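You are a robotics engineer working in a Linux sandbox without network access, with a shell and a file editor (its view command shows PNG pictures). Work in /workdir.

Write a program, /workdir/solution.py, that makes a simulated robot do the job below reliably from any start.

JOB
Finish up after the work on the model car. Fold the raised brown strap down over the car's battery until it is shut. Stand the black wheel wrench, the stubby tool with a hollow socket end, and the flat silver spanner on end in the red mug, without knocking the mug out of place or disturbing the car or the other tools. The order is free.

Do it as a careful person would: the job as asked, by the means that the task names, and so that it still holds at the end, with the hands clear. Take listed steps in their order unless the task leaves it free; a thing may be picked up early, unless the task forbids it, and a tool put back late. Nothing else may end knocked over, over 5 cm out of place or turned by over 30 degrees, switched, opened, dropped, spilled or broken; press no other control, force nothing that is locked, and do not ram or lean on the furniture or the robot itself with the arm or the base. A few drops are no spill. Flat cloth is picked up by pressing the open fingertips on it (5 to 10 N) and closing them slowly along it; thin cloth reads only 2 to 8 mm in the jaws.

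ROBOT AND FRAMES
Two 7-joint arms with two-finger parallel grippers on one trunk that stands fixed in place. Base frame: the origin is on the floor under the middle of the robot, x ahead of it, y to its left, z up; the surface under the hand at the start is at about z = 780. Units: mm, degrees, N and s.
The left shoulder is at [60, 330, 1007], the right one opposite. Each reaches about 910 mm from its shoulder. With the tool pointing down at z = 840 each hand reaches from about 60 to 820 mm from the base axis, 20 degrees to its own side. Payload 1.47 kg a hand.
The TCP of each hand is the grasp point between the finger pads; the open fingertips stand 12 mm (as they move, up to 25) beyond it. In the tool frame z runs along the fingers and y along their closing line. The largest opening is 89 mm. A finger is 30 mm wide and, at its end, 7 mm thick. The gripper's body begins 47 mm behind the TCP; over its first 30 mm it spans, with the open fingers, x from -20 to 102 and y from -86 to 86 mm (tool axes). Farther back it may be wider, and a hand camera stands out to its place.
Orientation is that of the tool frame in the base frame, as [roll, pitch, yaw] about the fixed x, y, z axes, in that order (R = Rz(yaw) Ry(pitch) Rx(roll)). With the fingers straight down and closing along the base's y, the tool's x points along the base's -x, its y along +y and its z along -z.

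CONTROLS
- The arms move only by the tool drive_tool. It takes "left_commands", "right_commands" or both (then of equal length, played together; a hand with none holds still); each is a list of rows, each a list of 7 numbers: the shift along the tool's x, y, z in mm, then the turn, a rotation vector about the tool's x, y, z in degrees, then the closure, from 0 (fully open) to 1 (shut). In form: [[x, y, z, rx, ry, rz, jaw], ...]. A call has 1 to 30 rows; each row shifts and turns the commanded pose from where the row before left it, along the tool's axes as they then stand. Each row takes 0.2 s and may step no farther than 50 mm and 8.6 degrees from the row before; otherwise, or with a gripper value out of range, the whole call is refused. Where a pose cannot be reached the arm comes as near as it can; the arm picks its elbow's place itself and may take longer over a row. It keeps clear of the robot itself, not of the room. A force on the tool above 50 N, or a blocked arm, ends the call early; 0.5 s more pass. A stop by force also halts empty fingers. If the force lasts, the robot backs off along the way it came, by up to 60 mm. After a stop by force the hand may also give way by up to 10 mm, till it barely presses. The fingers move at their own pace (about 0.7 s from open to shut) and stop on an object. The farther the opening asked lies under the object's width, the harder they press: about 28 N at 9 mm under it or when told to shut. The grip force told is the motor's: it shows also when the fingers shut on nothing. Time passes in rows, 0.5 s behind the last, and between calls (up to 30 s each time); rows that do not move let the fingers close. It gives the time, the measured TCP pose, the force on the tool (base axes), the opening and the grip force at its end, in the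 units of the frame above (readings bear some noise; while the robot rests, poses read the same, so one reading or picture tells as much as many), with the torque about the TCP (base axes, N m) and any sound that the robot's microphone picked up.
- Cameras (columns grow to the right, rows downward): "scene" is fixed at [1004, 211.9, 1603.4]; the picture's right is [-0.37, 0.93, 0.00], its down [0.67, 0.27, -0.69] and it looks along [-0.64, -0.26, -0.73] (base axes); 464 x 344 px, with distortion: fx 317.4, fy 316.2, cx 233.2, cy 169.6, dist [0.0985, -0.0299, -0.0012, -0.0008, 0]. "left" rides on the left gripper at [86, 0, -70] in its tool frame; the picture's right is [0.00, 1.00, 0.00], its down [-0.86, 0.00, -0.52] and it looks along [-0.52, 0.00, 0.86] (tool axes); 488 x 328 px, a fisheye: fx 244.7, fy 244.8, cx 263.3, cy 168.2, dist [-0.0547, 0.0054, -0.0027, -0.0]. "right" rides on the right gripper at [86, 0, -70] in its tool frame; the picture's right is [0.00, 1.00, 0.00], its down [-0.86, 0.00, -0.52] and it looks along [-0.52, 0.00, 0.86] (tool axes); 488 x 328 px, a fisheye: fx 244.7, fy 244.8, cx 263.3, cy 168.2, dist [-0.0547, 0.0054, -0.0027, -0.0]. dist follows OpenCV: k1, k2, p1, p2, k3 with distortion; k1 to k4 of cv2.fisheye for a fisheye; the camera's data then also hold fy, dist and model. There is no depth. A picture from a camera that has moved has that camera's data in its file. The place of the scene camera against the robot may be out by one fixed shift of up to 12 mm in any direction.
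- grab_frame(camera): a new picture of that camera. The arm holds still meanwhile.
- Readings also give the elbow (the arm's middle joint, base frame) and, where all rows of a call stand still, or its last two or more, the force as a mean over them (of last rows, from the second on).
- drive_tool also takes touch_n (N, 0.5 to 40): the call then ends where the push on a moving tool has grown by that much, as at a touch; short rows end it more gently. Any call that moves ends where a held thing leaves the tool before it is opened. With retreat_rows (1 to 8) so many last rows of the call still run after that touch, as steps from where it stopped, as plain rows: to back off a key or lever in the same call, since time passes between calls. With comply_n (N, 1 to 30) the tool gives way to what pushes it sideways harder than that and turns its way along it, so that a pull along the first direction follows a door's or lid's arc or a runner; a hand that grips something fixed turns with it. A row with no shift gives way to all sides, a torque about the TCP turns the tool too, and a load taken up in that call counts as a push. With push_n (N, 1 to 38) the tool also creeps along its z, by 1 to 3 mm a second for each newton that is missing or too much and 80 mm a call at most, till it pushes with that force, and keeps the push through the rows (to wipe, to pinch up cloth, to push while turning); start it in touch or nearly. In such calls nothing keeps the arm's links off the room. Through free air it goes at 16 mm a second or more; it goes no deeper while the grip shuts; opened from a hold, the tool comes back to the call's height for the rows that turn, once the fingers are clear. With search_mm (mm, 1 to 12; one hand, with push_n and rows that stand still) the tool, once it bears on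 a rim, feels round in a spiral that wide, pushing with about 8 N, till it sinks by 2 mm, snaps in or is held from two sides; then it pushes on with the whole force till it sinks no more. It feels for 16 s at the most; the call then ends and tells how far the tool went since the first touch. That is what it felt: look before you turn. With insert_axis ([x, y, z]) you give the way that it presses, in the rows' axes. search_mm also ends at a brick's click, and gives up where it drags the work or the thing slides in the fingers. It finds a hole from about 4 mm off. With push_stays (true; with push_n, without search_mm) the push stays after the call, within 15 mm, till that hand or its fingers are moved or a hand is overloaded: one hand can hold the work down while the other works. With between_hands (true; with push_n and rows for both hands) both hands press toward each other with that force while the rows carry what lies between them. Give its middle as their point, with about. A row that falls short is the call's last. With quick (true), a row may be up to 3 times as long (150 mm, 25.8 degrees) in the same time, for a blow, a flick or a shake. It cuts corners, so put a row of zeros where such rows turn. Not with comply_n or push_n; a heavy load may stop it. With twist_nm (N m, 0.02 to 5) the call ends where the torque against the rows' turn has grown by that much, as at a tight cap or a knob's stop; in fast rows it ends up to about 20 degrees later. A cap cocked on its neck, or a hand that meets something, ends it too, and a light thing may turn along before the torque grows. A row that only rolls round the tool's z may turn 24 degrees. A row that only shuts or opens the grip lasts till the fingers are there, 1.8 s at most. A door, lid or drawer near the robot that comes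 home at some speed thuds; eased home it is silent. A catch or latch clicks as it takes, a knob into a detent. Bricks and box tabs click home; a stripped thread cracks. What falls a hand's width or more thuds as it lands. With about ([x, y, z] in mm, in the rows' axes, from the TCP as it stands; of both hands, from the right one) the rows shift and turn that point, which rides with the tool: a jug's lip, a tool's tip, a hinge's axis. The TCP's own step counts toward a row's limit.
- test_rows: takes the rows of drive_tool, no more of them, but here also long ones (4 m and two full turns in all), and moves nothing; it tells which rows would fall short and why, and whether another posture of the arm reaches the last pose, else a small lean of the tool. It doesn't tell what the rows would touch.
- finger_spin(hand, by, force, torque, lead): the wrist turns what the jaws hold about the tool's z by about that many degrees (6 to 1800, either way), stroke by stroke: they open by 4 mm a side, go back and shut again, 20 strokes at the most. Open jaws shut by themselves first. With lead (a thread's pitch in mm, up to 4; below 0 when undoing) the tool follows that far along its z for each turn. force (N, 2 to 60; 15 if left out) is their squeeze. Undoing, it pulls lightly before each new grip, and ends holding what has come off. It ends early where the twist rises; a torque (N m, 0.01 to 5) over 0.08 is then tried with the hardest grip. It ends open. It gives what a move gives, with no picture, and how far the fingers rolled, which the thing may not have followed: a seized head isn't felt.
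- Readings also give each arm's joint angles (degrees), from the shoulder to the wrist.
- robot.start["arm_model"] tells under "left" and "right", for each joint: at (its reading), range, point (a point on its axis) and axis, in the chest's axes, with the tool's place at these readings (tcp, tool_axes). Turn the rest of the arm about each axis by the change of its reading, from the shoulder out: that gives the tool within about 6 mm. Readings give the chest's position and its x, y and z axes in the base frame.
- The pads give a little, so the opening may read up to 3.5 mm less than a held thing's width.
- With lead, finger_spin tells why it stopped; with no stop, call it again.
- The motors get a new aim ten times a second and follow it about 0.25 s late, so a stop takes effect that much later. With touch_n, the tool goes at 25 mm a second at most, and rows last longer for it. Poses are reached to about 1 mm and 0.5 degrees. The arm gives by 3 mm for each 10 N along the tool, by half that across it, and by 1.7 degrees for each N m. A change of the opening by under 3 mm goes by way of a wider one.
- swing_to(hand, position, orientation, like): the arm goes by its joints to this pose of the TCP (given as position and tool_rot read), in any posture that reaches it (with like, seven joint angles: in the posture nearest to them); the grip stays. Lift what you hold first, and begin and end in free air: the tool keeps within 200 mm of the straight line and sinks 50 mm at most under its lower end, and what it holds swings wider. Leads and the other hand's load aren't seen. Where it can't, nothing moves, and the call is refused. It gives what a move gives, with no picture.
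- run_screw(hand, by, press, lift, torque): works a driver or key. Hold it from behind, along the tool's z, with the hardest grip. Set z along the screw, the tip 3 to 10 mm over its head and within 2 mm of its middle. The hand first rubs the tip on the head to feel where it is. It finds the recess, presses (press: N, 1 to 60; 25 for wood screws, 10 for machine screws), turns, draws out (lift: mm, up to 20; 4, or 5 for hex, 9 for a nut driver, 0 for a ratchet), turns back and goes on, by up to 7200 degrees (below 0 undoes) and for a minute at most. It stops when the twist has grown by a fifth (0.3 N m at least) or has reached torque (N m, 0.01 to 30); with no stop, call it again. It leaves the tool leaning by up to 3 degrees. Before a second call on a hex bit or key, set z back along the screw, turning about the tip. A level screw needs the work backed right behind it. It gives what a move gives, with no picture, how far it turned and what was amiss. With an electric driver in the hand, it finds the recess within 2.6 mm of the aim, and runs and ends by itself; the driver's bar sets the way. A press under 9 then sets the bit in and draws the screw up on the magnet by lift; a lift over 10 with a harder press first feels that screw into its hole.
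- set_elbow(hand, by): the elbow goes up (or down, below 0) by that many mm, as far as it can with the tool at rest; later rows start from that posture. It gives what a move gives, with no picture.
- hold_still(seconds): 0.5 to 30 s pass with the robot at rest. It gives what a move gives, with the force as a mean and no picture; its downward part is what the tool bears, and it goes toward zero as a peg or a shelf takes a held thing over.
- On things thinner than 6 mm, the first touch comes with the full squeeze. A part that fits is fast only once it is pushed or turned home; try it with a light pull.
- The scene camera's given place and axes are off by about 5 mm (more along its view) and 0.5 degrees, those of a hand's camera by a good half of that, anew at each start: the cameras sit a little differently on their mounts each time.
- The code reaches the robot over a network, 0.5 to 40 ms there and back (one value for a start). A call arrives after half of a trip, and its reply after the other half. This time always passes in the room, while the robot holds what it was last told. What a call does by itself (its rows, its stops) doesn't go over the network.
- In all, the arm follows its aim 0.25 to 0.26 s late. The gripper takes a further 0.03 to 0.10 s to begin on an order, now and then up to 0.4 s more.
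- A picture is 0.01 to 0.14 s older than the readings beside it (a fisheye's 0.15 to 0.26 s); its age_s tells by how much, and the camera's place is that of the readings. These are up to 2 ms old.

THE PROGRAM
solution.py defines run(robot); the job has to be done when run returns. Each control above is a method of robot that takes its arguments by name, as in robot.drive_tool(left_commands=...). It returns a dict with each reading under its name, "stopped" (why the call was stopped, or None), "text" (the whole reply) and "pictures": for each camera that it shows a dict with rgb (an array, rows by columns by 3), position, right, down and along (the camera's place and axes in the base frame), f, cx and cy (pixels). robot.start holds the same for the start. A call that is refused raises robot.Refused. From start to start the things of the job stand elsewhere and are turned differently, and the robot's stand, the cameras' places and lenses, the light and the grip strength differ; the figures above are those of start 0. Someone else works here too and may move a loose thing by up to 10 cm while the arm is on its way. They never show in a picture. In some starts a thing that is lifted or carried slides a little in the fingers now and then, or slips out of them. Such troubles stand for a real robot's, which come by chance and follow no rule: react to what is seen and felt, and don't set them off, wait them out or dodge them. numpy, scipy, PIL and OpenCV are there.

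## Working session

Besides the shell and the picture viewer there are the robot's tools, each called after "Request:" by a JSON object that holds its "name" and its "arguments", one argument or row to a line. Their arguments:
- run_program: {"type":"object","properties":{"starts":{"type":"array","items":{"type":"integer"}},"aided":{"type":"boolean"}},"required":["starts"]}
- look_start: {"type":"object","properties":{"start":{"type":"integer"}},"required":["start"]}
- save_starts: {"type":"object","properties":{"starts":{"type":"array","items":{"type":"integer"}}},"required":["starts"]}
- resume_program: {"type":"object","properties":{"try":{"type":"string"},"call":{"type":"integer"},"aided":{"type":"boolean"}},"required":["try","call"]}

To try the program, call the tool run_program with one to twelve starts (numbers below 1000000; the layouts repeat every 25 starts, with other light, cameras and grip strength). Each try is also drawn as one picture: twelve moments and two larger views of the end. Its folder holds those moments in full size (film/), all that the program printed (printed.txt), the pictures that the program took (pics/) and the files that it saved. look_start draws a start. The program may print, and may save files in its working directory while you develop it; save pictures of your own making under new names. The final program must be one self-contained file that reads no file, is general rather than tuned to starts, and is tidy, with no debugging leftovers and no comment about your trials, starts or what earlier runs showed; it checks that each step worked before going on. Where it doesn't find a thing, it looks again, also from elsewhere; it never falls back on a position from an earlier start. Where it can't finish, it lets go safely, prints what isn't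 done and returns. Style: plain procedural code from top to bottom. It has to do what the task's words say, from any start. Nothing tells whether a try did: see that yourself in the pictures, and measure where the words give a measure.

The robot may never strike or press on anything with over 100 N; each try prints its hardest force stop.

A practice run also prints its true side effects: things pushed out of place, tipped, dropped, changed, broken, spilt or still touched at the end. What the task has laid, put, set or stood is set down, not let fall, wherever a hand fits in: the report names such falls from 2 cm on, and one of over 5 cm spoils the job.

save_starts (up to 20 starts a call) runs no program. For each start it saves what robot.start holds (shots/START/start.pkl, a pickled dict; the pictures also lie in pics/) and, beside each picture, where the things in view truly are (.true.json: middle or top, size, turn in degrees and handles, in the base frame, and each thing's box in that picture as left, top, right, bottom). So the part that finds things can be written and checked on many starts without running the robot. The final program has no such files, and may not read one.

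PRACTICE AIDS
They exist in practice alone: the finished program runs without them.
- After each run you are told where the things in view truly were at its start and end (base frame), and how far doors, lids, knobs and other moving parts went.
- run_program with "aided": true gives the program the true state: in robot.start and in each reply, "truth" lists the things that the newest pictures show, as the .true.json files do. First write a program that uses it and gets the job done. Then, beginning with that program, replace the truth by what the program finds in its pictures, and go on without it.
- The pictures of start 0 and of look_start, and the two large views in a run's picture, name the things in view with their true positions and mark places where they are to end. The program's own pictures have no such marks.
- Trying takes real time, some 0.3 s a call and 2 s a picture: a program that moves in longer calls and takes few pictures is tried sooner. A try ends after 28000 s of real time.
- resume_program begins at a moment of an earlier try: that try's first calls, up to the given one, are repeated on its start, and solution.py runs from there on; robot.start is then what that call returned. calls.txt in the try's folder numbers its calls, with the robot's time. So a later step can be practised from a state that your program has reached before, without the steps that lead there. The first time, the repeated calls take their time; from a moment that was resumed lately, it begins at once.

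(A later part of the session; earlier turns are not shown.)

```bash
cd /workdir && ls && cat build.sh && wc -l src/* dev/z_debug.py && cat src/a_head.py
```

```text
__pycache__
build.sh
dev
pics
runs
shots
solution.py
src
start0
view
#!/bin/bash
cd /workdir
if [ "$1" = final ]; then cat src/a_head.py src/b_see.py src/c_plan.py src/d_act.py > solution.py
else cat src/a_head.py src/b_see.py src/c_plan.py src/d_act.py dev/z_debug.py > solution.py; fi
python3 -m py_compile solution.py && wc -l solution.py
  157 src/a_head.py
  443 src/b_see.py
  333 src/c_plan.py
  591 src/d_act.py
  140 dev/z_debug.py
 1664 total
"""Shut the model car's battery strap and stand the wheel wrench and the spanner in the red mug.

Units: mm, degrees, N. A hand pose is [x, y, z, yaw, pitch]: yaw is the way the hand's camera side
faces, pitch how far the fingers lean from straight down toward that side. A lying tool's place is
[x, y, yaw, height of what it lies on]. A held tool's fit is [x, y, z, angle]: its free end in the
tool frame, and the angle of its axis from the tool frame's x toward its z.
"""
import itertools

import cv2
import numpy as np
from scipy import fft
from scipy.spatial.transform import Rotation

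UP = np.array([0.0, 0.0, 1.0])
HANDS = ("left", "right")
SIDE = {"left": 1, "right": -1}
BENCH = 780.0
BENCH_AREA = (120.0, 760.0, -720.0, 720.0)
BENCH_MIDDLE_X = 380.0
FULL_OPENING = 89.0
CAMERA = np.array([86.0, 0.0, -70.0])
POST = np.array([[-107.0, 0.0, 750.0], [-107.0, 0.0, 1500.0]])

MUG_RADIUS, MUG_INSIDE = 39.0, 35.0
MUG_FLOOR, MUG_RIM = BENCH + 7, BENCH + 95
HANDLE_WAYS = np.arange(0.0, 360.0, 10.0)
HANDLE_ARC = np.array([[52, 78], [65, 71], [72, 56], [66, 39], [52, 29]]) + [0, BENCH]

# The car's frame: origin under the near rear wheel's outer face, x across the car, y to its front.
AXLE_HEIGHT = BENCH + 100
WHEELBASE = 330.0
HINGE = np.array([103.0, 27.0, AXLE_HEIGHT])
STRAP_LENGTH = 140.0

# Half widths along each tool: the wrench from socket to handle, the spanner from ring to open jaw.
WRENCH_PROFILE = np.array([[-63, 12.7], [-36, 12.7], [-29, 7.5], [-22, 7.5], [-16, 12.7], [60, 12.7], [63, 10]])
SPANNER_PROFILE = np.array([[-66, 6.4], [-55, 6.0], [0, 6.0], [20, 6.5], [45, 7.6], [58, 9.8]])
LENGTH = {"wrench": 126.0, "spanner": 174.0}
AXIS_HEIGHT = {"wrench": 13.0, "spanner": 4.0}
GRIP_WIDTH = {"wrench": 26.0, "spanner": 13.0}
GRIP_PLAY = {"wrench": 6.0, "spanner": 10.0}
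MOST_LEAN = {"wrench": 0.0, "spanner": 12.0}
# By the end that is left free and goes into the mug: how far from it the fingers grip, and its width.
REACH = {("wrench", -1): 110.0, ("wrench", 1): 112.0, ("spanner", -1): 129.0, ("spanner", 1): 136.0}
FOOT_WIDTH = {("wrench", -1): 26.0, ("wrench", 1): 26.0, ("spanner", -1): 22.0, ("spanner", 1): 29.0}

TILTS = (45.0, 37.0, 53.0, 29.0, 21.0)
STAND_YAWS = np.arange(0.0, 360.0, 15.0)
LOOK_YAWS = np.arange(0.0, 360.0, 45.0)
MOST_TRIES = 4
LOOK_LIFT = 260.0
RELEASE_OPENING = 40.0
PUSH_RADIUS = 105.0
TRAVEL_HEIGHT = BENCH + 295
PARK = {"left": np.array([250.0, 580.0, BENCH + 400, 170.0, 0.0]),
        "right": np.array([250.0, -580.0, BENCH + 400, 190.0, 0.0])}

# The least ratings at which a thing counts as seen.
SEEN = {"wrench": 0.48, "spanner": 0.36, "mug": 0.3, "car": 0.35, "strap": 0.3, "fingers": 0.45}
SEEN_HELD = {"wrench": 0.4, "spanner": 0.25}
SEEN_STANDING = {"wrench": 0.38, "spanner": 0.3}


class Setback(Exception):
    """A step did not work; the job goes on by looking again."""


# ---------------------------------------------------------------- geometry

def unit(v):
    return v / (np.linalg.norm(v, axis=-1, keepdims=True) + 1e-9)


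def heading(degrees):
    a = np.radians(degrees)
    return np.stack([np.cos(a), np.sin(a), np.zeros_like(a)], -1)


def bearing(v):
    return np.degrees(np.arctan2(v[..., 1], v[..., 0]))


def wrap(degrees):
    return (degrees + 180.0) % 360.0 - 180.0


def at_height(xy, z):
    xy = np.asarray(xy, float)[..., :2]
    return np.concatenate([xy, np.broadcast_to(z, xy.shape[:-1])[..., None]], -1)


def segment_distance(points, a, b):
    share = np.clip((points - a) @ (b - a) / ((b - a) @ (b - a) + 1e-9), 0, 1)
    return np.linalg.norm(points - a - share[..., None] * (b - a), axis=-1)


def tool_axes(yaw, pitch):
    """The tool's axes as the columns of a matrix, for one pose or many."""
    yaw, pitch = np.broadcast_arrays(np.asarray(yaw, float), np.radians(pitch))
    ahead, c, s = heading(yaw), np.cos(pitch)[..., None], np.sin(pitch)[..., None]
    x, z = c * ahead + s * UP, s * ahead - c * UP
    return np.stack([x, np.cross(z, x), z], -1)


def pose_with(point, place, yaw, pitch):
    """The hand pose that brings a point of the tool frame to a place."""
    return np.r_[place - tool_axes(yaw, pitch) @ point, yaw, pitch]


def raised(pose, by):
    return pose + np.array([0, 0, by, 0, 0])


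def fingertip(opening):
    """How far the fingertips stand beyond the TCP; the fingers swing on 55 mm links."""
    return np.sqrt(55.0 ** 2 - (opening / 2 - 9) ** 2) - 30


def hand_boxes(opening):
    """The hand as boxes (low corner, high corner) in the tool frame, the fingers' ends first."""
    w, tip = opening / 2, fingertip(opening)
    boxes = []
    for low, high in (([-15, w, tip - 12], [15, w + 7, tip]),
                      ([-15, w, tip - 45], [15, w + 14, tip - 12]),
                      ([-20, w, -95], [20, w + 42, tip - 42])):
        boxes += [(low, high), ([low[0], -high[1], low[2]], [high[0], -low[1], high[2]])]
    boxes += [([-38, -54, -160], [38, 54, -49]), ([-58, -17, -128], [-38, 17, -80]),
              ([38, -24, -95], [104, 24, -47])]
    return np.array(boxes, float)


def box_corners(boxes):
    return np.stack([np.where(pick, boxes[:, 1], boxes[:, 0]) for pick in itertools.product((0, 1), repeat=3)], 1)


def on_car(car, points):
    """Points of the car's frame in the base frame; car is [x, y, yaw], or an array of such."""
    car, points = np.asarray(car, float)[..., None, :], np.atleast_2d(points)
    return (at_height(car, 0.0) + points[..., :1] * heading(car[..., 2])
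            + points[..., 1:2] * heading(car[..., 2] + 90) + points[..., 2:] * UP)


def climb(score, start, steps, levels=4):
    """Maximise a score, which rates many parameter rows at once, on ever finer grids."""
    best, steps = np.array(start, float), np.array(steps, float)
    grid = np.array(list(itertools.product(range(-2, 3), repeat=len(best))))
    grid = grid[np.argsort(np.abs(grid).sum(1), kind="stable")]
    for _ in range(levels):
        for _ in range(3):
            rates = score(best + grid * steps)
            move = grid[np.argmax(rates)]
            best = best + move * steps
            if np.abs(move).max() < 2:
                break
        steps /= 2
    return best, float(rates.max())
```

```bash
cd /workdir && cat src/b_see.py
```

```text
# ---------------------------------------------------------------- pictures

def project(view, points):
    """Pixel places of base-frame points in a hand camera's fisheye picture."""
    d = (points - view["position"]) @ view["axes"]
    r = np.hypot(d[..., 0], d[..., 1]) + 1e-9
    t, k = np.arctan2(r, d[..., 2]), view["dist"]
    t2 = np.minimum(t * t, 2.5)
    s = t * (1 + t2 * (k[0] + t2 * (k[1] + t2 * (k[2] + t2 * k[3])))) / r
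    return np.stack([view["cx"] + view["f"] * s * d[..., 0], view["cy"] + view["fy"] * s * d[..., 1]], -1)


def make_view(picture, tcp, axes, opening, camera):
    """A picture as planes of brightness, redness and warmth (against the bench's colour) and of usable pixels."""
    view = {key: picture[key] for key in ("f", "fy", "cx", "cy", "dist")}
    view.update(position=picture["position"] + axes @ camera["shift"], tcp=tcp, tool_axes=axes,
                axes=np.column_stack([picture["right"], picture["down"], picture["along"]]))
    rgb = cv2.GaussianBlur(np.asarray(picture["rgb"], np.float32), (0, 0), 0.6)
    rows, cols = np.indices(rgb.shape[:2])
    usable = (np.hypot(cols - view["cx"], rows - view["cy"]) < 1.02 * view["f"]).astype(np.uint8)
    for corners in box_corners(hand_boxes(opening)[:7]):
        outline = cv2.convexHull(project(view, tcp + corners @ axes.T).round().astype(np.int32))
        cv2.fillConvexPoly(usable, outline, 0)
    usable = cv2.erode(usable, np.ones((9, 9), np.uint8))
    r, g, b = np.log(rgb + 12).transpose(2, 0, 1)
    view["planes"] = np.dstack([(r + g + b) / 3, r - g, g - b, usable]).astype(np.float32)
    if "cast" not in camera:
        _, red, warm, seen = sample(view, ground_grid((250.0, 480.0, -450.0, 450.0), 10.0, BENCH))
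        camera["cast"] = np.array([np.median(red[seen]), np.median(warm[seen])])
    view["planes"][..., 1:3] -= camera["cast"]
    return view


def sample(view, points):
    """Brightness, redness, warmth and usability where the points show in the picture."""
    uv = project(view, points).astype(np.float32).reshape(-1, 2)
    padded = np.resize(uv, (-(-len(uv) // 512), 512, 2))
    values = cv2.remap(view["planes"], padded, None, cv2.INTER_LINEAR).reshape(-1, 4)[:len(uv)]
    light, red, warm, usable = np.moveaxis(values.reshape(*points.shape[:-1], 4), -1, 0)
    return light, red, warm, usable > 0.99


def step_across(view, points, normals, pixels):
    """What the planes gain from outside to inside an outline, and where that can be seen."""
    reach = np.linalg.norm(points - view["position"], axis=-1, keepdims=True) * pixels / view["f"]
    inner, outer = sample(view, points - reach * normals), sample(view, points + reach * normals)
    return inner[0] - outer[0], inner[1] - outer[1], inner[2] - outer[2], inner[3] & outer[3]


def soft(value, scale):
    return value / (np.abs(value) + scale)


def seen_mean(values, weights, seen, least):
    """Weighted mean over what is seen; it falls off when less than the least share is seen."""
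    return (values * weights * seen).sum(-1) / np.maximum((weights * seen).sum(-1), least * weights.sum(-1))


def fit_camera(view, opening):
    """How far the camera sits from where the view has it (tool axes), by the edges of the open fingers."""
    w, tip = opening / 2, fingertip(opening) - 3
    edges = (([15, w + 7, tip - 11], [15, w + 7, tip - 1], [0, 1, 0]), ([15, w + 6, tip], [15, w + 3, tip], [0, 0, 1]),
             ([12, w, tip - 1], [-12, w, tip - 1], [0, -1, 0]), ([-14, w, tip - 5], [-14, w, tip - 35], [0, -1, 0]))
    edges = np.concatenate([np.stack([np.linspace(a, b, 8), np.tile(normal, (8, 1))], 1) for a, b, normal in edges])
    points, normals = np.concatenate([edges, edges * [1, -1, 1]]).transpose(1, 0, 2) @ view["tool_axes"].T

    def rate(shifts, pixels):
        moved = view["tcp"] + points - (shifts @ view["tool_axes"].T)[:, None]
        return soft(-step_across(view, moved, normals, pixels)[0], 0.4).mean(1)
    grid = np.array(list(itertools.product(np.arange(-6.0, 6.1, 1.5), repeat=3)))
    rough, _ = climb(lambda shifts: rate(shifts, 2.0), grid[np.argmax(rate(grid, 3.0))], [0.8] * 3, 1)
    return climb(lambda shifts: rate(shifts, 1.3), rough, [0.4] * 3, 2)


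def ground_grid(area, step, z):
    x, y = np.meshgrid(np.arange(area[0], area[1], step), np.arange(area[2], area[3], step), indexing="ij")
    return np.dstack([x, y, np.full_like(x, z)])


def area_round(place, reach):
    return place[0] - reach, place[0] + reach, place[1] - reach, place[1] + reach


def peaks(rates, count, spacing):
    rates, found = rates.copy(), []
    for _ in range(count):
        i, j = np.unravel_index(np.argmax(rates), rates.shape)
        found.append((i, j))
        rates[max(0, i - spacing):i + spacing + 1, max(0, j - spacing):j + spacing + 1] = -np.inf
    return found


# ---------------------------------------------------------------- finding the tools

def tool_outline(name):
    """Rows of [along, across, normal along, normal across, weight] round a tool."""
    profile = WRENCH_PROFILE if name == "wrench" else SPANNER_PROFILE
    along = np.arange(profile[0, 0] + 2.0, profile[-1, 0] - 1, 3.0)
    half = np.interp(along, *profile.T)
    slope = np.interp(along + 0.5, *profile.T) - np.interp(along - 0.5, *profile.T)
    normals = unit(np.c_[-slope, np.ones_like(slope)])
    side = [np.c_[along, half, normals, np.where(np.abs(slope) > 0.4, 2.0, 1.0)]]
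    if name == "wrench":
        side.append([[63 * end, across, end, 0, 2] for end in (-1, 1) for across in (1, 3, 5, 7)])
    else:
        for centre, radius, first, last, sign in ((-76.3, 10.6, 50, 180, 1), (-76.3, 7, 10, 180, -1),
                                                  (73, 14.4, 55, 130, 1), (74, 7, 95, 180, -1)):
            out = heading(np.arange(first, last, 120.0 / radius))[:, :2]
            side.append(np.c_[[centre, 0] + radius * out, sign * out, np.full(len(out), 1.2 if sign > 0 else 0.7)])
    side = np.vstack(side)
    return np.vstack([side, side * [1, -1, 1, -1, 1]])


OUTLINE = {name: tool_outline(name) for name in LENGTH}


def rate_tool(view, name, centre, axis, flat, pixels, least, mug=None):
    """How well the tool fits the picture at many centres and axes; flat is the way its width spans.

    With a mug, what its wall hides is left out.
    """
    along, across, n_along, n_across, weights = OUTLINE[name].T
    axis, flat = axis[:, None], flat[:, None]
    points = centre[:, None] + along[:, None] * axis
    sight = unit(points - view["position"])
    aside = unit(np.cross(axis, sight))
    if name == "wrench":
        depth = np.cross(axis, aside)
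        bulge = np.sqrt(np.where(along < 0, 12.7, 10.0) ** 2 - np.minimum(across ** 2, 100)) * (np.abs(n_along) == 1)
        points = points - depth * (bulge * np.sign(along * (sight * axis).sum(-1) * (sight * depth).sum(-1)))[..., None]
        points = points + across[:, None] * aside
    else:
        face_on = (aside * flat).sum(-1, keepdims=True)
        aside = aside * np.where(face_on < 0, -1, 1)
        points = points + across[:, None] * flat + 2.2 * (1 - face_on ** 2) * n_across[:, None] * aside
    light, red, warm, seen = step_across(view, points, n_along[:, None] * axis + n_across[:, None] * aside, pixels)
    if mug is not None:
        ray = view["position"] - points
        mouth = points + ray * (MUG_RIM - points[..., 2:]) / np.maximum(ray[..., 2:], 1)
        seen &= (points[..., 2] > MUG_RIM + 3) | (np.linalg.norm(mouth[..., :2] - mug, axis=-1) < MUG_INSIDE - 3)
    if name == "wrench":
        return seen_mean(soft(-light, 0.3), weights, seen, least)
    edge = np.hypot(light, 2 * (red + warm))
    light, red, warm, _ = step_across(view, points, n_across[:, None] * axis - n_along[:, None] * aside, pixels)
    return seen_mean(soft(edge, 0.15) - 0.7 * soft(np.hypot(light, 2 * (red + warm)), 0.15), weights, seen, least)


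def pixel_size(view, place):
    return np.linalg.norm(place - view["position"]) / view["f"]


def colour_suits(view, name, place):
    """1 if the colour within the outline suits the lying tool (black, or bare metal), down to 0 if not."""
    middle = lying_ends(name, place).mean(0) + np.linspace(-55, 55, 23)[:, None, None] * heading(place[2])
    across = np.linspace(-1, 1, 5)[:, None] * heading(place[2] + 90)
    light, red, warm, seen = sample(view, middle + across * (9 if name == "wrench" else 3))
    beside, _, _, beside_seen = sample(view, middle + across[[0, -1]] * 28)
    seen = seen.all(1)
    if seen.sum() < 8 or not beside_seen.any():
        return 0.0
    ground = np.median(beside[beside_seen])
    plain = (np.abs(np.median(red, 1) - 0.05) < 0.3) & (np.abs(np.median(warm, 1)) < 0.38)
    suits = plain & (light.min(1) < ground - 0.4 if name == "wrench" else light.max(1) > ground - 0.8)
    return float(np.clip((suits[seen].mean() - 0.4) / 0.4, 0, 1))


def fit_lying(view, name, guess):
    """Refine the place of a lying tool; gives it with its rating."""
    def rate(rows, pixels):
        return rate_tool(view, name, at_height(rows, guess[3] + AXIS_HEIGHT[name]), heading(rows[:, 2]),
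                         heading(rows[:, 2] + 90), pixels, 0.7)
    wide = max(1.2, 2.5 / pixel_size(view, at_height(guess, guess[3])))
    rough, _ = climb(lambda rows: rate(rows, wide), guess[:3], [2.0, 2.0, 1.5], 1)
    place, rating = climb(lambda rows: rate(rows, 1.2), rough, [1.0, 1.0, 0.7], 2)
    place = np.r_[place, guess[3]]
    return place, rating * colour_suits(view, name, place)


def find_tool(view, name, area, car, level=BENCH):
    """Search an area, but for the car, for a lying tool's outline at every turn; gives its place and a rating."""
    step, margin = 2.5, 38
    grid = ground_grid(np.array(area) + np.array([-1, 1, -1, 1]) * step * margin, step, level + AXIS_HEIGHT[name])
    light, red, warm, seen = sample(view, grid)
    seen = cv2.erode(seen.astype(np.uint8), np.ones((5, 5), np.uint8))
    slopes = [np.gradient(cv2.GaussianBlur(plane, (0, 0), 0.7)) for plane in (light, 2 * (red + warm))]
    if name == "wrench":
        field = (slopes[0][0] + 1j * slopes[0][1]) / (np.hypot(*slopes[0]) + 0.1)
    else:
        field = sum((gx + 1j * gy) ** 2 for gx, gy in slopes) / (sum(gx * gx + gy * gy for gx, gy in slopes) + 0.002)
    shape = [fft.next_fast_len(n) for n in seen.shape]
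    spectrum = fft.fft2((field * seen).astype(np.complex64), shape)
    outline = np.vstack([OUTLINE[name], OUTLINE[name] * [-1, 1, -1, 1, 1]])
    best, turn = np.full(seen.shape, -np.inf), np.zeros(seen.shape)
    for yaw in np.arange(0.0, 180.0, 3.0):
        spin = np.exp(1j * np.radians(yaw))
        cells = (outline[:, 0] + 1j * outline[:, 1]) * spin / step
        normals = ((outline[:, 2] + 1j * outline[:, 3]) * spin) ** (1 if name == "wrench" else 2)
        kernel = np.zeros(shape, np.complex64)
        np.add.at(kernel, (cells.real.round().astype(int), cells.imag.round().astype(int)), normals * outline[:, 4])
        rates = fft.ifft2(spectrum * fft.fft2(kernel).conj()).real[:seen.shape[0], :seen.shape[1]]
        turn[rates > best], best = yaw, np.maximum(best, rates)
    best[:margin] = best[-margin:] = best[:, :margin] = best[:, -margin:] = -np.inf
    if car is not None:
        offset = grid - at_height(car, 0.0)
        best[(offset @ heading(car[2]) > 30) & (np.abs(offset @ heading(car[2] + 90) - WHEELBASE / 2) < 330)] = -np.inf
    found = [fit_lying(view, name, [*grid[i, j, :2], turn[i, j] + flip, level])
             for i, j in peaks(best, 4, 8) for flip in (0, 180)]
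    return max(found, key=lambda item: item[1])


def find_clutter(view, name, place):
    """Spheres for whatever else lies on the bench round a tool."""
    grid = ground_grid(area_round(place, 200), 2.0, BENCH + 8)
    light, red, warm, seen = sample(view, grid)
    differs = np.zeros(seen.shape)
    for plane, offset, weight in ((light, 0.0, 1.0), (red, 2.0, 1.5), (warm, 2.0, 1.5)):
        plane = np.where(seen, plane, np.median(plane[seen]))
        ground = cv2.medianBlur(np.clip((plane + offset) * 45, 0, 255).astype(np.uint8), 41) / 45 - offset
        differs += (weight * (plane - ground)) ** 2
    solid = cv2.morphologyEx((differs > 0.33 ** 2).astype(np.uint8), cv2.MORPH_OPEN, np.ones((5, 5), np.uint8))
    points = grid[::3, ::3][solid[::3, ::3] > 0]
    away = segment_distance(points[:, :2], *lying_ends(name, place)[:, :2])
    points = points[(away > 21) & (away < 90)]
    return np.c_[points + 4 * UP, np.full(len(points), 4.0)]


def lying_ends(name, place):
    return at_height(place, place[3] + AXIS_HEIGHT[name]) + np.array([[-0.5], [0.5]]) * LENGTH[name] * heading(place[2])


def held_axis(fit):
    """The way from the fingers to the held tool's free end, in the tool frame."""
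    return heading(fit[..., 3])[..., [0, 2, 1]]


def held_ends(held, fit):
    return fit[:3] - np.array([[0.0], [LENGTH[held["name"]]]]) * held_axis(fit)


def without_held(view, held):
    """The picture with the pixels that the held tool covers marked as unusable."""
    points = box_corners(held_boxes(held)).reshape(-1, 3)
    outline = cv2.convexHull(project(view, view["tcp"] + points @ view["tool_axes"].T).round().astype(np.int32))
    planes = view["planes"].copy()
    planes[..., 3] = cv2.fillConvexPoly(planes[..., 3].copy(), outline, 0)
    return dict(view, planes=planes)


def rate_held(view, held, fits, pixels):
    name, axis = held["name"], held_axis(fits) @ view["tool_axes"].T
    centre = view["tcp"] + fits[:, :3] @ view["tool_axes"].T - axis * LENGTH[name] / 2
    return rate_tool(view, name, centre, held["end"] * axis, np.tile(view["tool_axes"][:, 1], (len(fits), 1)), pixels, 0.5)


def fit_held(view, held, slides, turns):
    """Measure how the tool sits in the fingers, trying slides along its axis and turns about the grip."""
    last, grip = held["fit"], held["grip"]
    reach = (last[:3] - grip) @ held_axis(last)
    sight = unit(last[:3] - CAMERA)
    ways = np.array([[sight[2], 0, -sight[0], 0], [*sight, 0], [0, 1, 0, 0], [0, 0, 0, 1]])

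    def rate(rows, pixels):
        fits = last + rows @ ways
        off_grip = np.linalg.norm(np.cross(held_axis(fits), fits[:, :3] - grip), axis=1)
        return (rate_held(view, held, fits, pixels) - 0.01 * (off_grip / 2.5) ** 2
                - 0.01 * np.log1p((rows / [6, 6, 1, 3]) ** 2).sum(1))
    tried = np.array([[0, 0, 0, last[3] + turn] for turn in turns])
    tried = np.vstack([np.c_[grip + (reach + slide) * held_axis(tried), tried[:, 3]] for slide in slides])
    rows = (tried - last) @ ways.T
    found = []
    for k in np.argsort(-rate(rows, 3.5))[:3]:
        rough, _ = climb(lambda r: rate(r, 2.5), rows[k], [1.0, 2.5, 0.6, 1.5], 1)
        found.append(climb(lambda r: rate(r, 1.5), rough, [0.5, 1.2, 0.3, 0.7], 1))
    best, rating = max(found, key=lambda item: item[1])
    return last + best @ ways, rating


def fit_standing(views, name, mug):
    """Find a tool that stands in the mug; gives its foot and top, and a rating."""
    room = MUG_INSIDE - AXIS_HEIGHT[name] + 2

    def line(rows):
        foot = at_height(mug + rows[:, :2], MUG_FLOOR + 2)
        return foot, unit(at_height(mug + rows[:, 2:4], MUG_RIM) - foot)

    def rate(rows, end, roll, pixels):
        foot, axis = line(rows)
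        flat = unit(np.cross(axis, heading(roll)))
        rates = [rate_tool(view, name, foot + axis * LENGTH[name] / 2, end * axis, flat, pixels, 0.55, mug)
                 for view in views]
        outside = np.maximum(np.linalg.norm(rows.reshape(-1, 2, 2), axis=2) - room, 0).sum(1)
        return np.mean(rates, 0) - 0.03 * outside
    ring = heading(np.arange(0, 360, 12.0))[:, :2] * (room - 4)
    spots = np.vstack([[[0, 0]], ring[::5] / 2, ring[::3]])
    rows = np.array([[*foot, *mouth] for foot in spots for mouth in np.vstack([ring, spots[:7]])])
    kinds = [(end, roll) for end in (1, -1) for roll in ((0.0,) if name == "wrench" else (0.0, 45.0, 90.0, 135.0))]
    rates = np.array([rate(rows, *kind, 3.5) for kind in kinds])
    found = []
    for k in np.argsort(-rates.max(1))[:3]:
        rough, _ = climb(lambda r: rate(r, *kinds[k], 2.5), rows[np.argmax(rates[k])], [4.0, 4.0, 2.0, 2.0], 1)
        found.append(climb(lambda r: rate(r, *kinds[k], 1.3), rough, [2.0, 2.0, 1.0, 1.0], 1))
    best, rating = max(found, key=lambda item: item[1])
    foot, axis = line(best[None])
    return np.vstack([foot, foot + axis * (LENGTH[name] - 2)]), rating


# ---------------------------------------------------------------- finding the mug

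def rate_mug(view, places, pixels):
    """How well the mug at many places fits the picture: its pale rim and the edges of its red wall."""
    centre = at_height(places, 0.0)[:, None]
    offset = at_height(view["position"], 0.0) - centre
    distance = np.linalg.norm(offset, axis=-1)
    angles = np.arange(-175.0, 180.0, 10.0)
    out, along = heading(bearing(offset) + angles), heading(bearing(offset) + angles + 90)
    rim = centre + (MUG_RIM - 1) * UP + (MUG_RADIUS - 2.3) * out
    reach = np.linalg.norm(rim - view["position"], axis=-1, keepdims=True)
    normals = unit(np.cross(along, view["position"] - rim))
    pixel, half = reach * pixels / view["f"], 1 + 1.3 * np.abs((normals * out).sum(-1, keepdims=True))
    inner, middle, fringe, outer, beyond = (sample(view, rim + normals * shift) for shift in (
        -half - pixel, 0.0, half, half + pixel, half + 2 * pixel))
    facing = distance * np.cos(np.radians(angles)) - MUG_RADIUS
    walled = facing * (MUG_RIM - BENCH) / reach[..., 0] > 2.5 * pixel[..., 0]
    seen = inner[3] & middle[3] & beyond[3]
    cream = np.clip(2 - np.hypot(inner[1] - 0.15, inner[2] - 0.2) / 0.15, 0, 1)
    ridge = cream * (soft(middle[0] - inner[0], 0.1) + soft(middle[0] - outer[0], 0.1)) / 2
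    red = np.where(walled, soft(outer[1] - inner[1], 0.2), soft(fringe[1] - beyond[1], 0.12))

    graze = np.degrees(np.arccos(MUG_RADIUS / np.maximum(distance, MUG_RADIUS)))
    sides = heading(bearing(offset) + graze * np.repeat([-1, 1], 7))
    heights = np.tile(np.linspace(BENCH + 12, MUG_RIM - 8, 7), 2)[:, None] * UP
    points = np.concatenate([centre + (BENCH + 2) * UP + (MUG_RADIUS - 1) * out, centre + MUG_RADIUS * sides + heights], 1)
    _, wall, _, wall_seen = step_across(view, points, np.concatenate([unit(out - UP), sides], 1), pixels)
    weights = np.concatenate([np.ones(seen.shape), 0.5 * walled,
                              np.clip(3 * distance / reach.mean(1) - 0.8, 0, 1.5) * np.ones(14)], 1)
    return seen_mean(np.concatenate([(ridge + red) / 2, soft(wall, 0.3)], 1), weights,
                     np.concatenate([seen, wall_seen], 1), 0.45)


def fit_mug(view, guess):
    wide = max(1.5, 3.0 / pixel_size(view, at_height(guess, MUG_RIM)))
    rough, _ = climb(lambda rows: rate_mug(view, rows, wide), guess[:2], [3.0, 3.0], 2)
    return climb(lambda rows: rate_mug(view, rows, 1.5), rough, [1.0, 1.0], 3)


def find_mug(view, area):
    """Search an area for the mug; gives the place of its axis and a rating."""
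    grid = ground_grid(area, 5.0, MUG_RIM)
    near_red = np.zeros(grid.shape[:2], np.uint8)
    for drop in (0, 45):
        _, red, _, seen = sample(view, grid - drop * UP)
        near_red |= (red > 0.45) & seen
    near_red = cv2.dilate(near_red, np.ones((25, 25), np.uint8)) > 0
    rates = np.full(near_red.shape, -1.0)
    if near_red.any():
        wide = max(2.0, 3.5 / pixel_size(view, grid[near_red].mean(0)))
        rates[near_red] = rate_mug(view, grid[near_red], wide)
    return max((fit_mug(view, grid[i, j]) for i, j in peaks(rates, 3, 3)), key=lambda item: item[1])


def handle_free(view, mug):
    """For each of HANDLE_WAYS, whether the picture shows that the mug's handle does not point that way."""
    points = at_height(mug, 0.0) + heading(HANDLE_WAYS)[:, None] * HANDLE_ARC[:, :1] + HANDLE_ARC[:, 1:] * UP
    sight = unit(points - view["position"])
    aside = unit(np.cross(sight, UP))
    _, red, _, seen = sample(view, points + np.array([-7, 0, 7])[:, None, None, None] * aside)
    wall = at_height(mug, 0.0) + np.linspace(BENCH, MUG_RIM, 6)[:, None, None, None] * UP - view["position"]
    hidden = (np.linalg.norm(np.cross(wall, sight), axis=-1) < MUG_RADIUS + 2).any(0)
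    return (seen.all(0) & ~hidden & (red.max(0) < 0.3)).sum(1) >= 2


# ---------------------------------------------------------------- finding the car and its strap

def rate_wheel(view, places, yaw):
    """How well a white rim in a black tyre, facing the robot, fits the picture at many places."""
    angles = np.radians(np.arange(0, 360, 15.0))[:, None]
    out = np.cos(angles) * heading(np.asarray(yaw, float) + 90)[..., None, :] + np.sin(angles) * UP
    centre = at_height(places, AXLE_HEIGHT)[..., None, :]
    hub, spokes, rim, tyre = (sample(view, centre + radius * out) for radius in (4, 28, 40, 50))
    gain = (soft(rim[0] - tyre[0], 0.6) + 0.5 * soft(spokes[0] - tyre[0], 0.6) + 0.3 * soft(spokes[0] - hub[0], 0.6)
            - np.abs(rim[1] - 0.12) - np.abs(rim[2] - 0.12)) / 1.8
    return seen_mean(gain, np.ones(len(angles)), rim[3] & tyre[3] & spokes[3] & hub[3], 0.9)


def fit_car(views, guess):
    def rate(cars):
        wheels = on_car(cars, [[0, 0, 0], [0, WHEELBASE, 0]])
        rates = np.array([rate_wheel(view, wheels, cars[:, 2:]) for view in views])
        return rates.max(0).mean(1) + 0.3 * np.maximum(rates, 0).sum((0, 2))
    car, _ = climb(rate, guess, [3.0, 3.0, 0.8], 4)
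    wheels = on_car(car, [[0, 0, 0], [0, WHEELBASE, 0]])
    return car, float(np.max([rate_wheel(view, wheels, car[2]) for view in views], 0).min())


def find_car(views):
    """Find the car by its two near wheels; gives [x, y, yaw] and a rating."""
    step = 6.0
    grid = ground_grid((420.0, 900.0, -560.0, 640.0), step, AXLE_HEIGHT)
    rates = np.max([rate_wheel(view, grid, 0.0) for view in views], 0)
    front = cv2.dilate(rates, np.ones((3, 3), np.uint8))
    found = []
    for yaw in np.arange(-40.0, 41.0, 2.0):
        shift = np.round(WHEELBASE * heading(yaw + 90)[:2] / step).astype(int)
        pairs = rates + np.roll(front, -shift, (0, 1))
        i, j = np.unravel_index(np.argmax(pairs), pairs.shape)
        found.append((pairs[i, j], [*grid[i, j, :2], yaw]))
    return fit_car(views, max(found)[1])


def strap_point(angle, radius, above=0.0):
    """A point of the strap in the car's frame: so far from the hinge and so far over its middle plane."""
    c, s = np.cos(np.radians(angle)), np.sin(np.radians(angle))
    return HINGE + np.stack(np.broadcast_arrays(0.0, radius * c - above * s, radius * s + above * c), -1)


def rate_strap(view, cars, angles):
    """How well a brown bar, at many car places and strap angles, fits the picture."""
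    def brown(points):
        _, red, warm, seen = sample(view, points)
        return np.clip(np.minimum(warm - 0.1, 0.9 - red) / 0.3, 0, 1) * np.clip((red - 0.12) / 0.15, 0, 1), seen
    line = on_car(cars, strap_point(angles[:, None], np.linspace(12, STRAP_LENGTH - 6, 24), 1.0))
    across = heading(cars[:, 2])[:, None]
    normal = unit(np.cross(line[:, -1:] - line[:, :1], line - view["position"]))
    half = 9 * np.abs((normal * across).sum(-1, keepdims=True)) + 1
    pixel = np.linalg.norm(line - view["position"], axis=-1, keepdims=True) / view["f"]
    inside = [brown(line + k * half * normal) for k in (-0.7, 0, 0.7)]
    outside = [brown(line + k * (half + 1.5 * pixel) * normal)[0] for k in (-1, 1)]
    gain = sum(value for value, _ in inside) / 3 - sum(outside) / 2
    beyond, seen = brown(line[:, -1] + 12 * unit(line[:, -1] - line[:, 0]))
    return seen_mean(gain, np.ones(24), inside[1][1], 0.8) - 0.05 * beyond * seen


def fit_strap(views, car):
    """Refine the car's place by its strap; gives the car, the strap's angle and a rating."""
    def rate(rows):
        cars = np.c_[rows[:, :2], np.full(len(rows), car[2])]
        drift = np.linalg.norm(rows[:, :2] - car[:2], axis=1)
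        return np.mean([rate_strap(view, cars, rows[:, 2]) for view in views], 0) - 0.1 * (drift / 12) ** 2
    grid = np.array(list(itertools.product(range(-9, 10, 3), range(-9, 10, 3), range(0, 104, 2)))) + [*car[:2], 0]
    best, rating = climb(rate, grid[np.argmax(rate(grid))], [1.5, 1.5, 1.0], 2)
    return np.r_[best[:2], car[2]], best[2], rating
```

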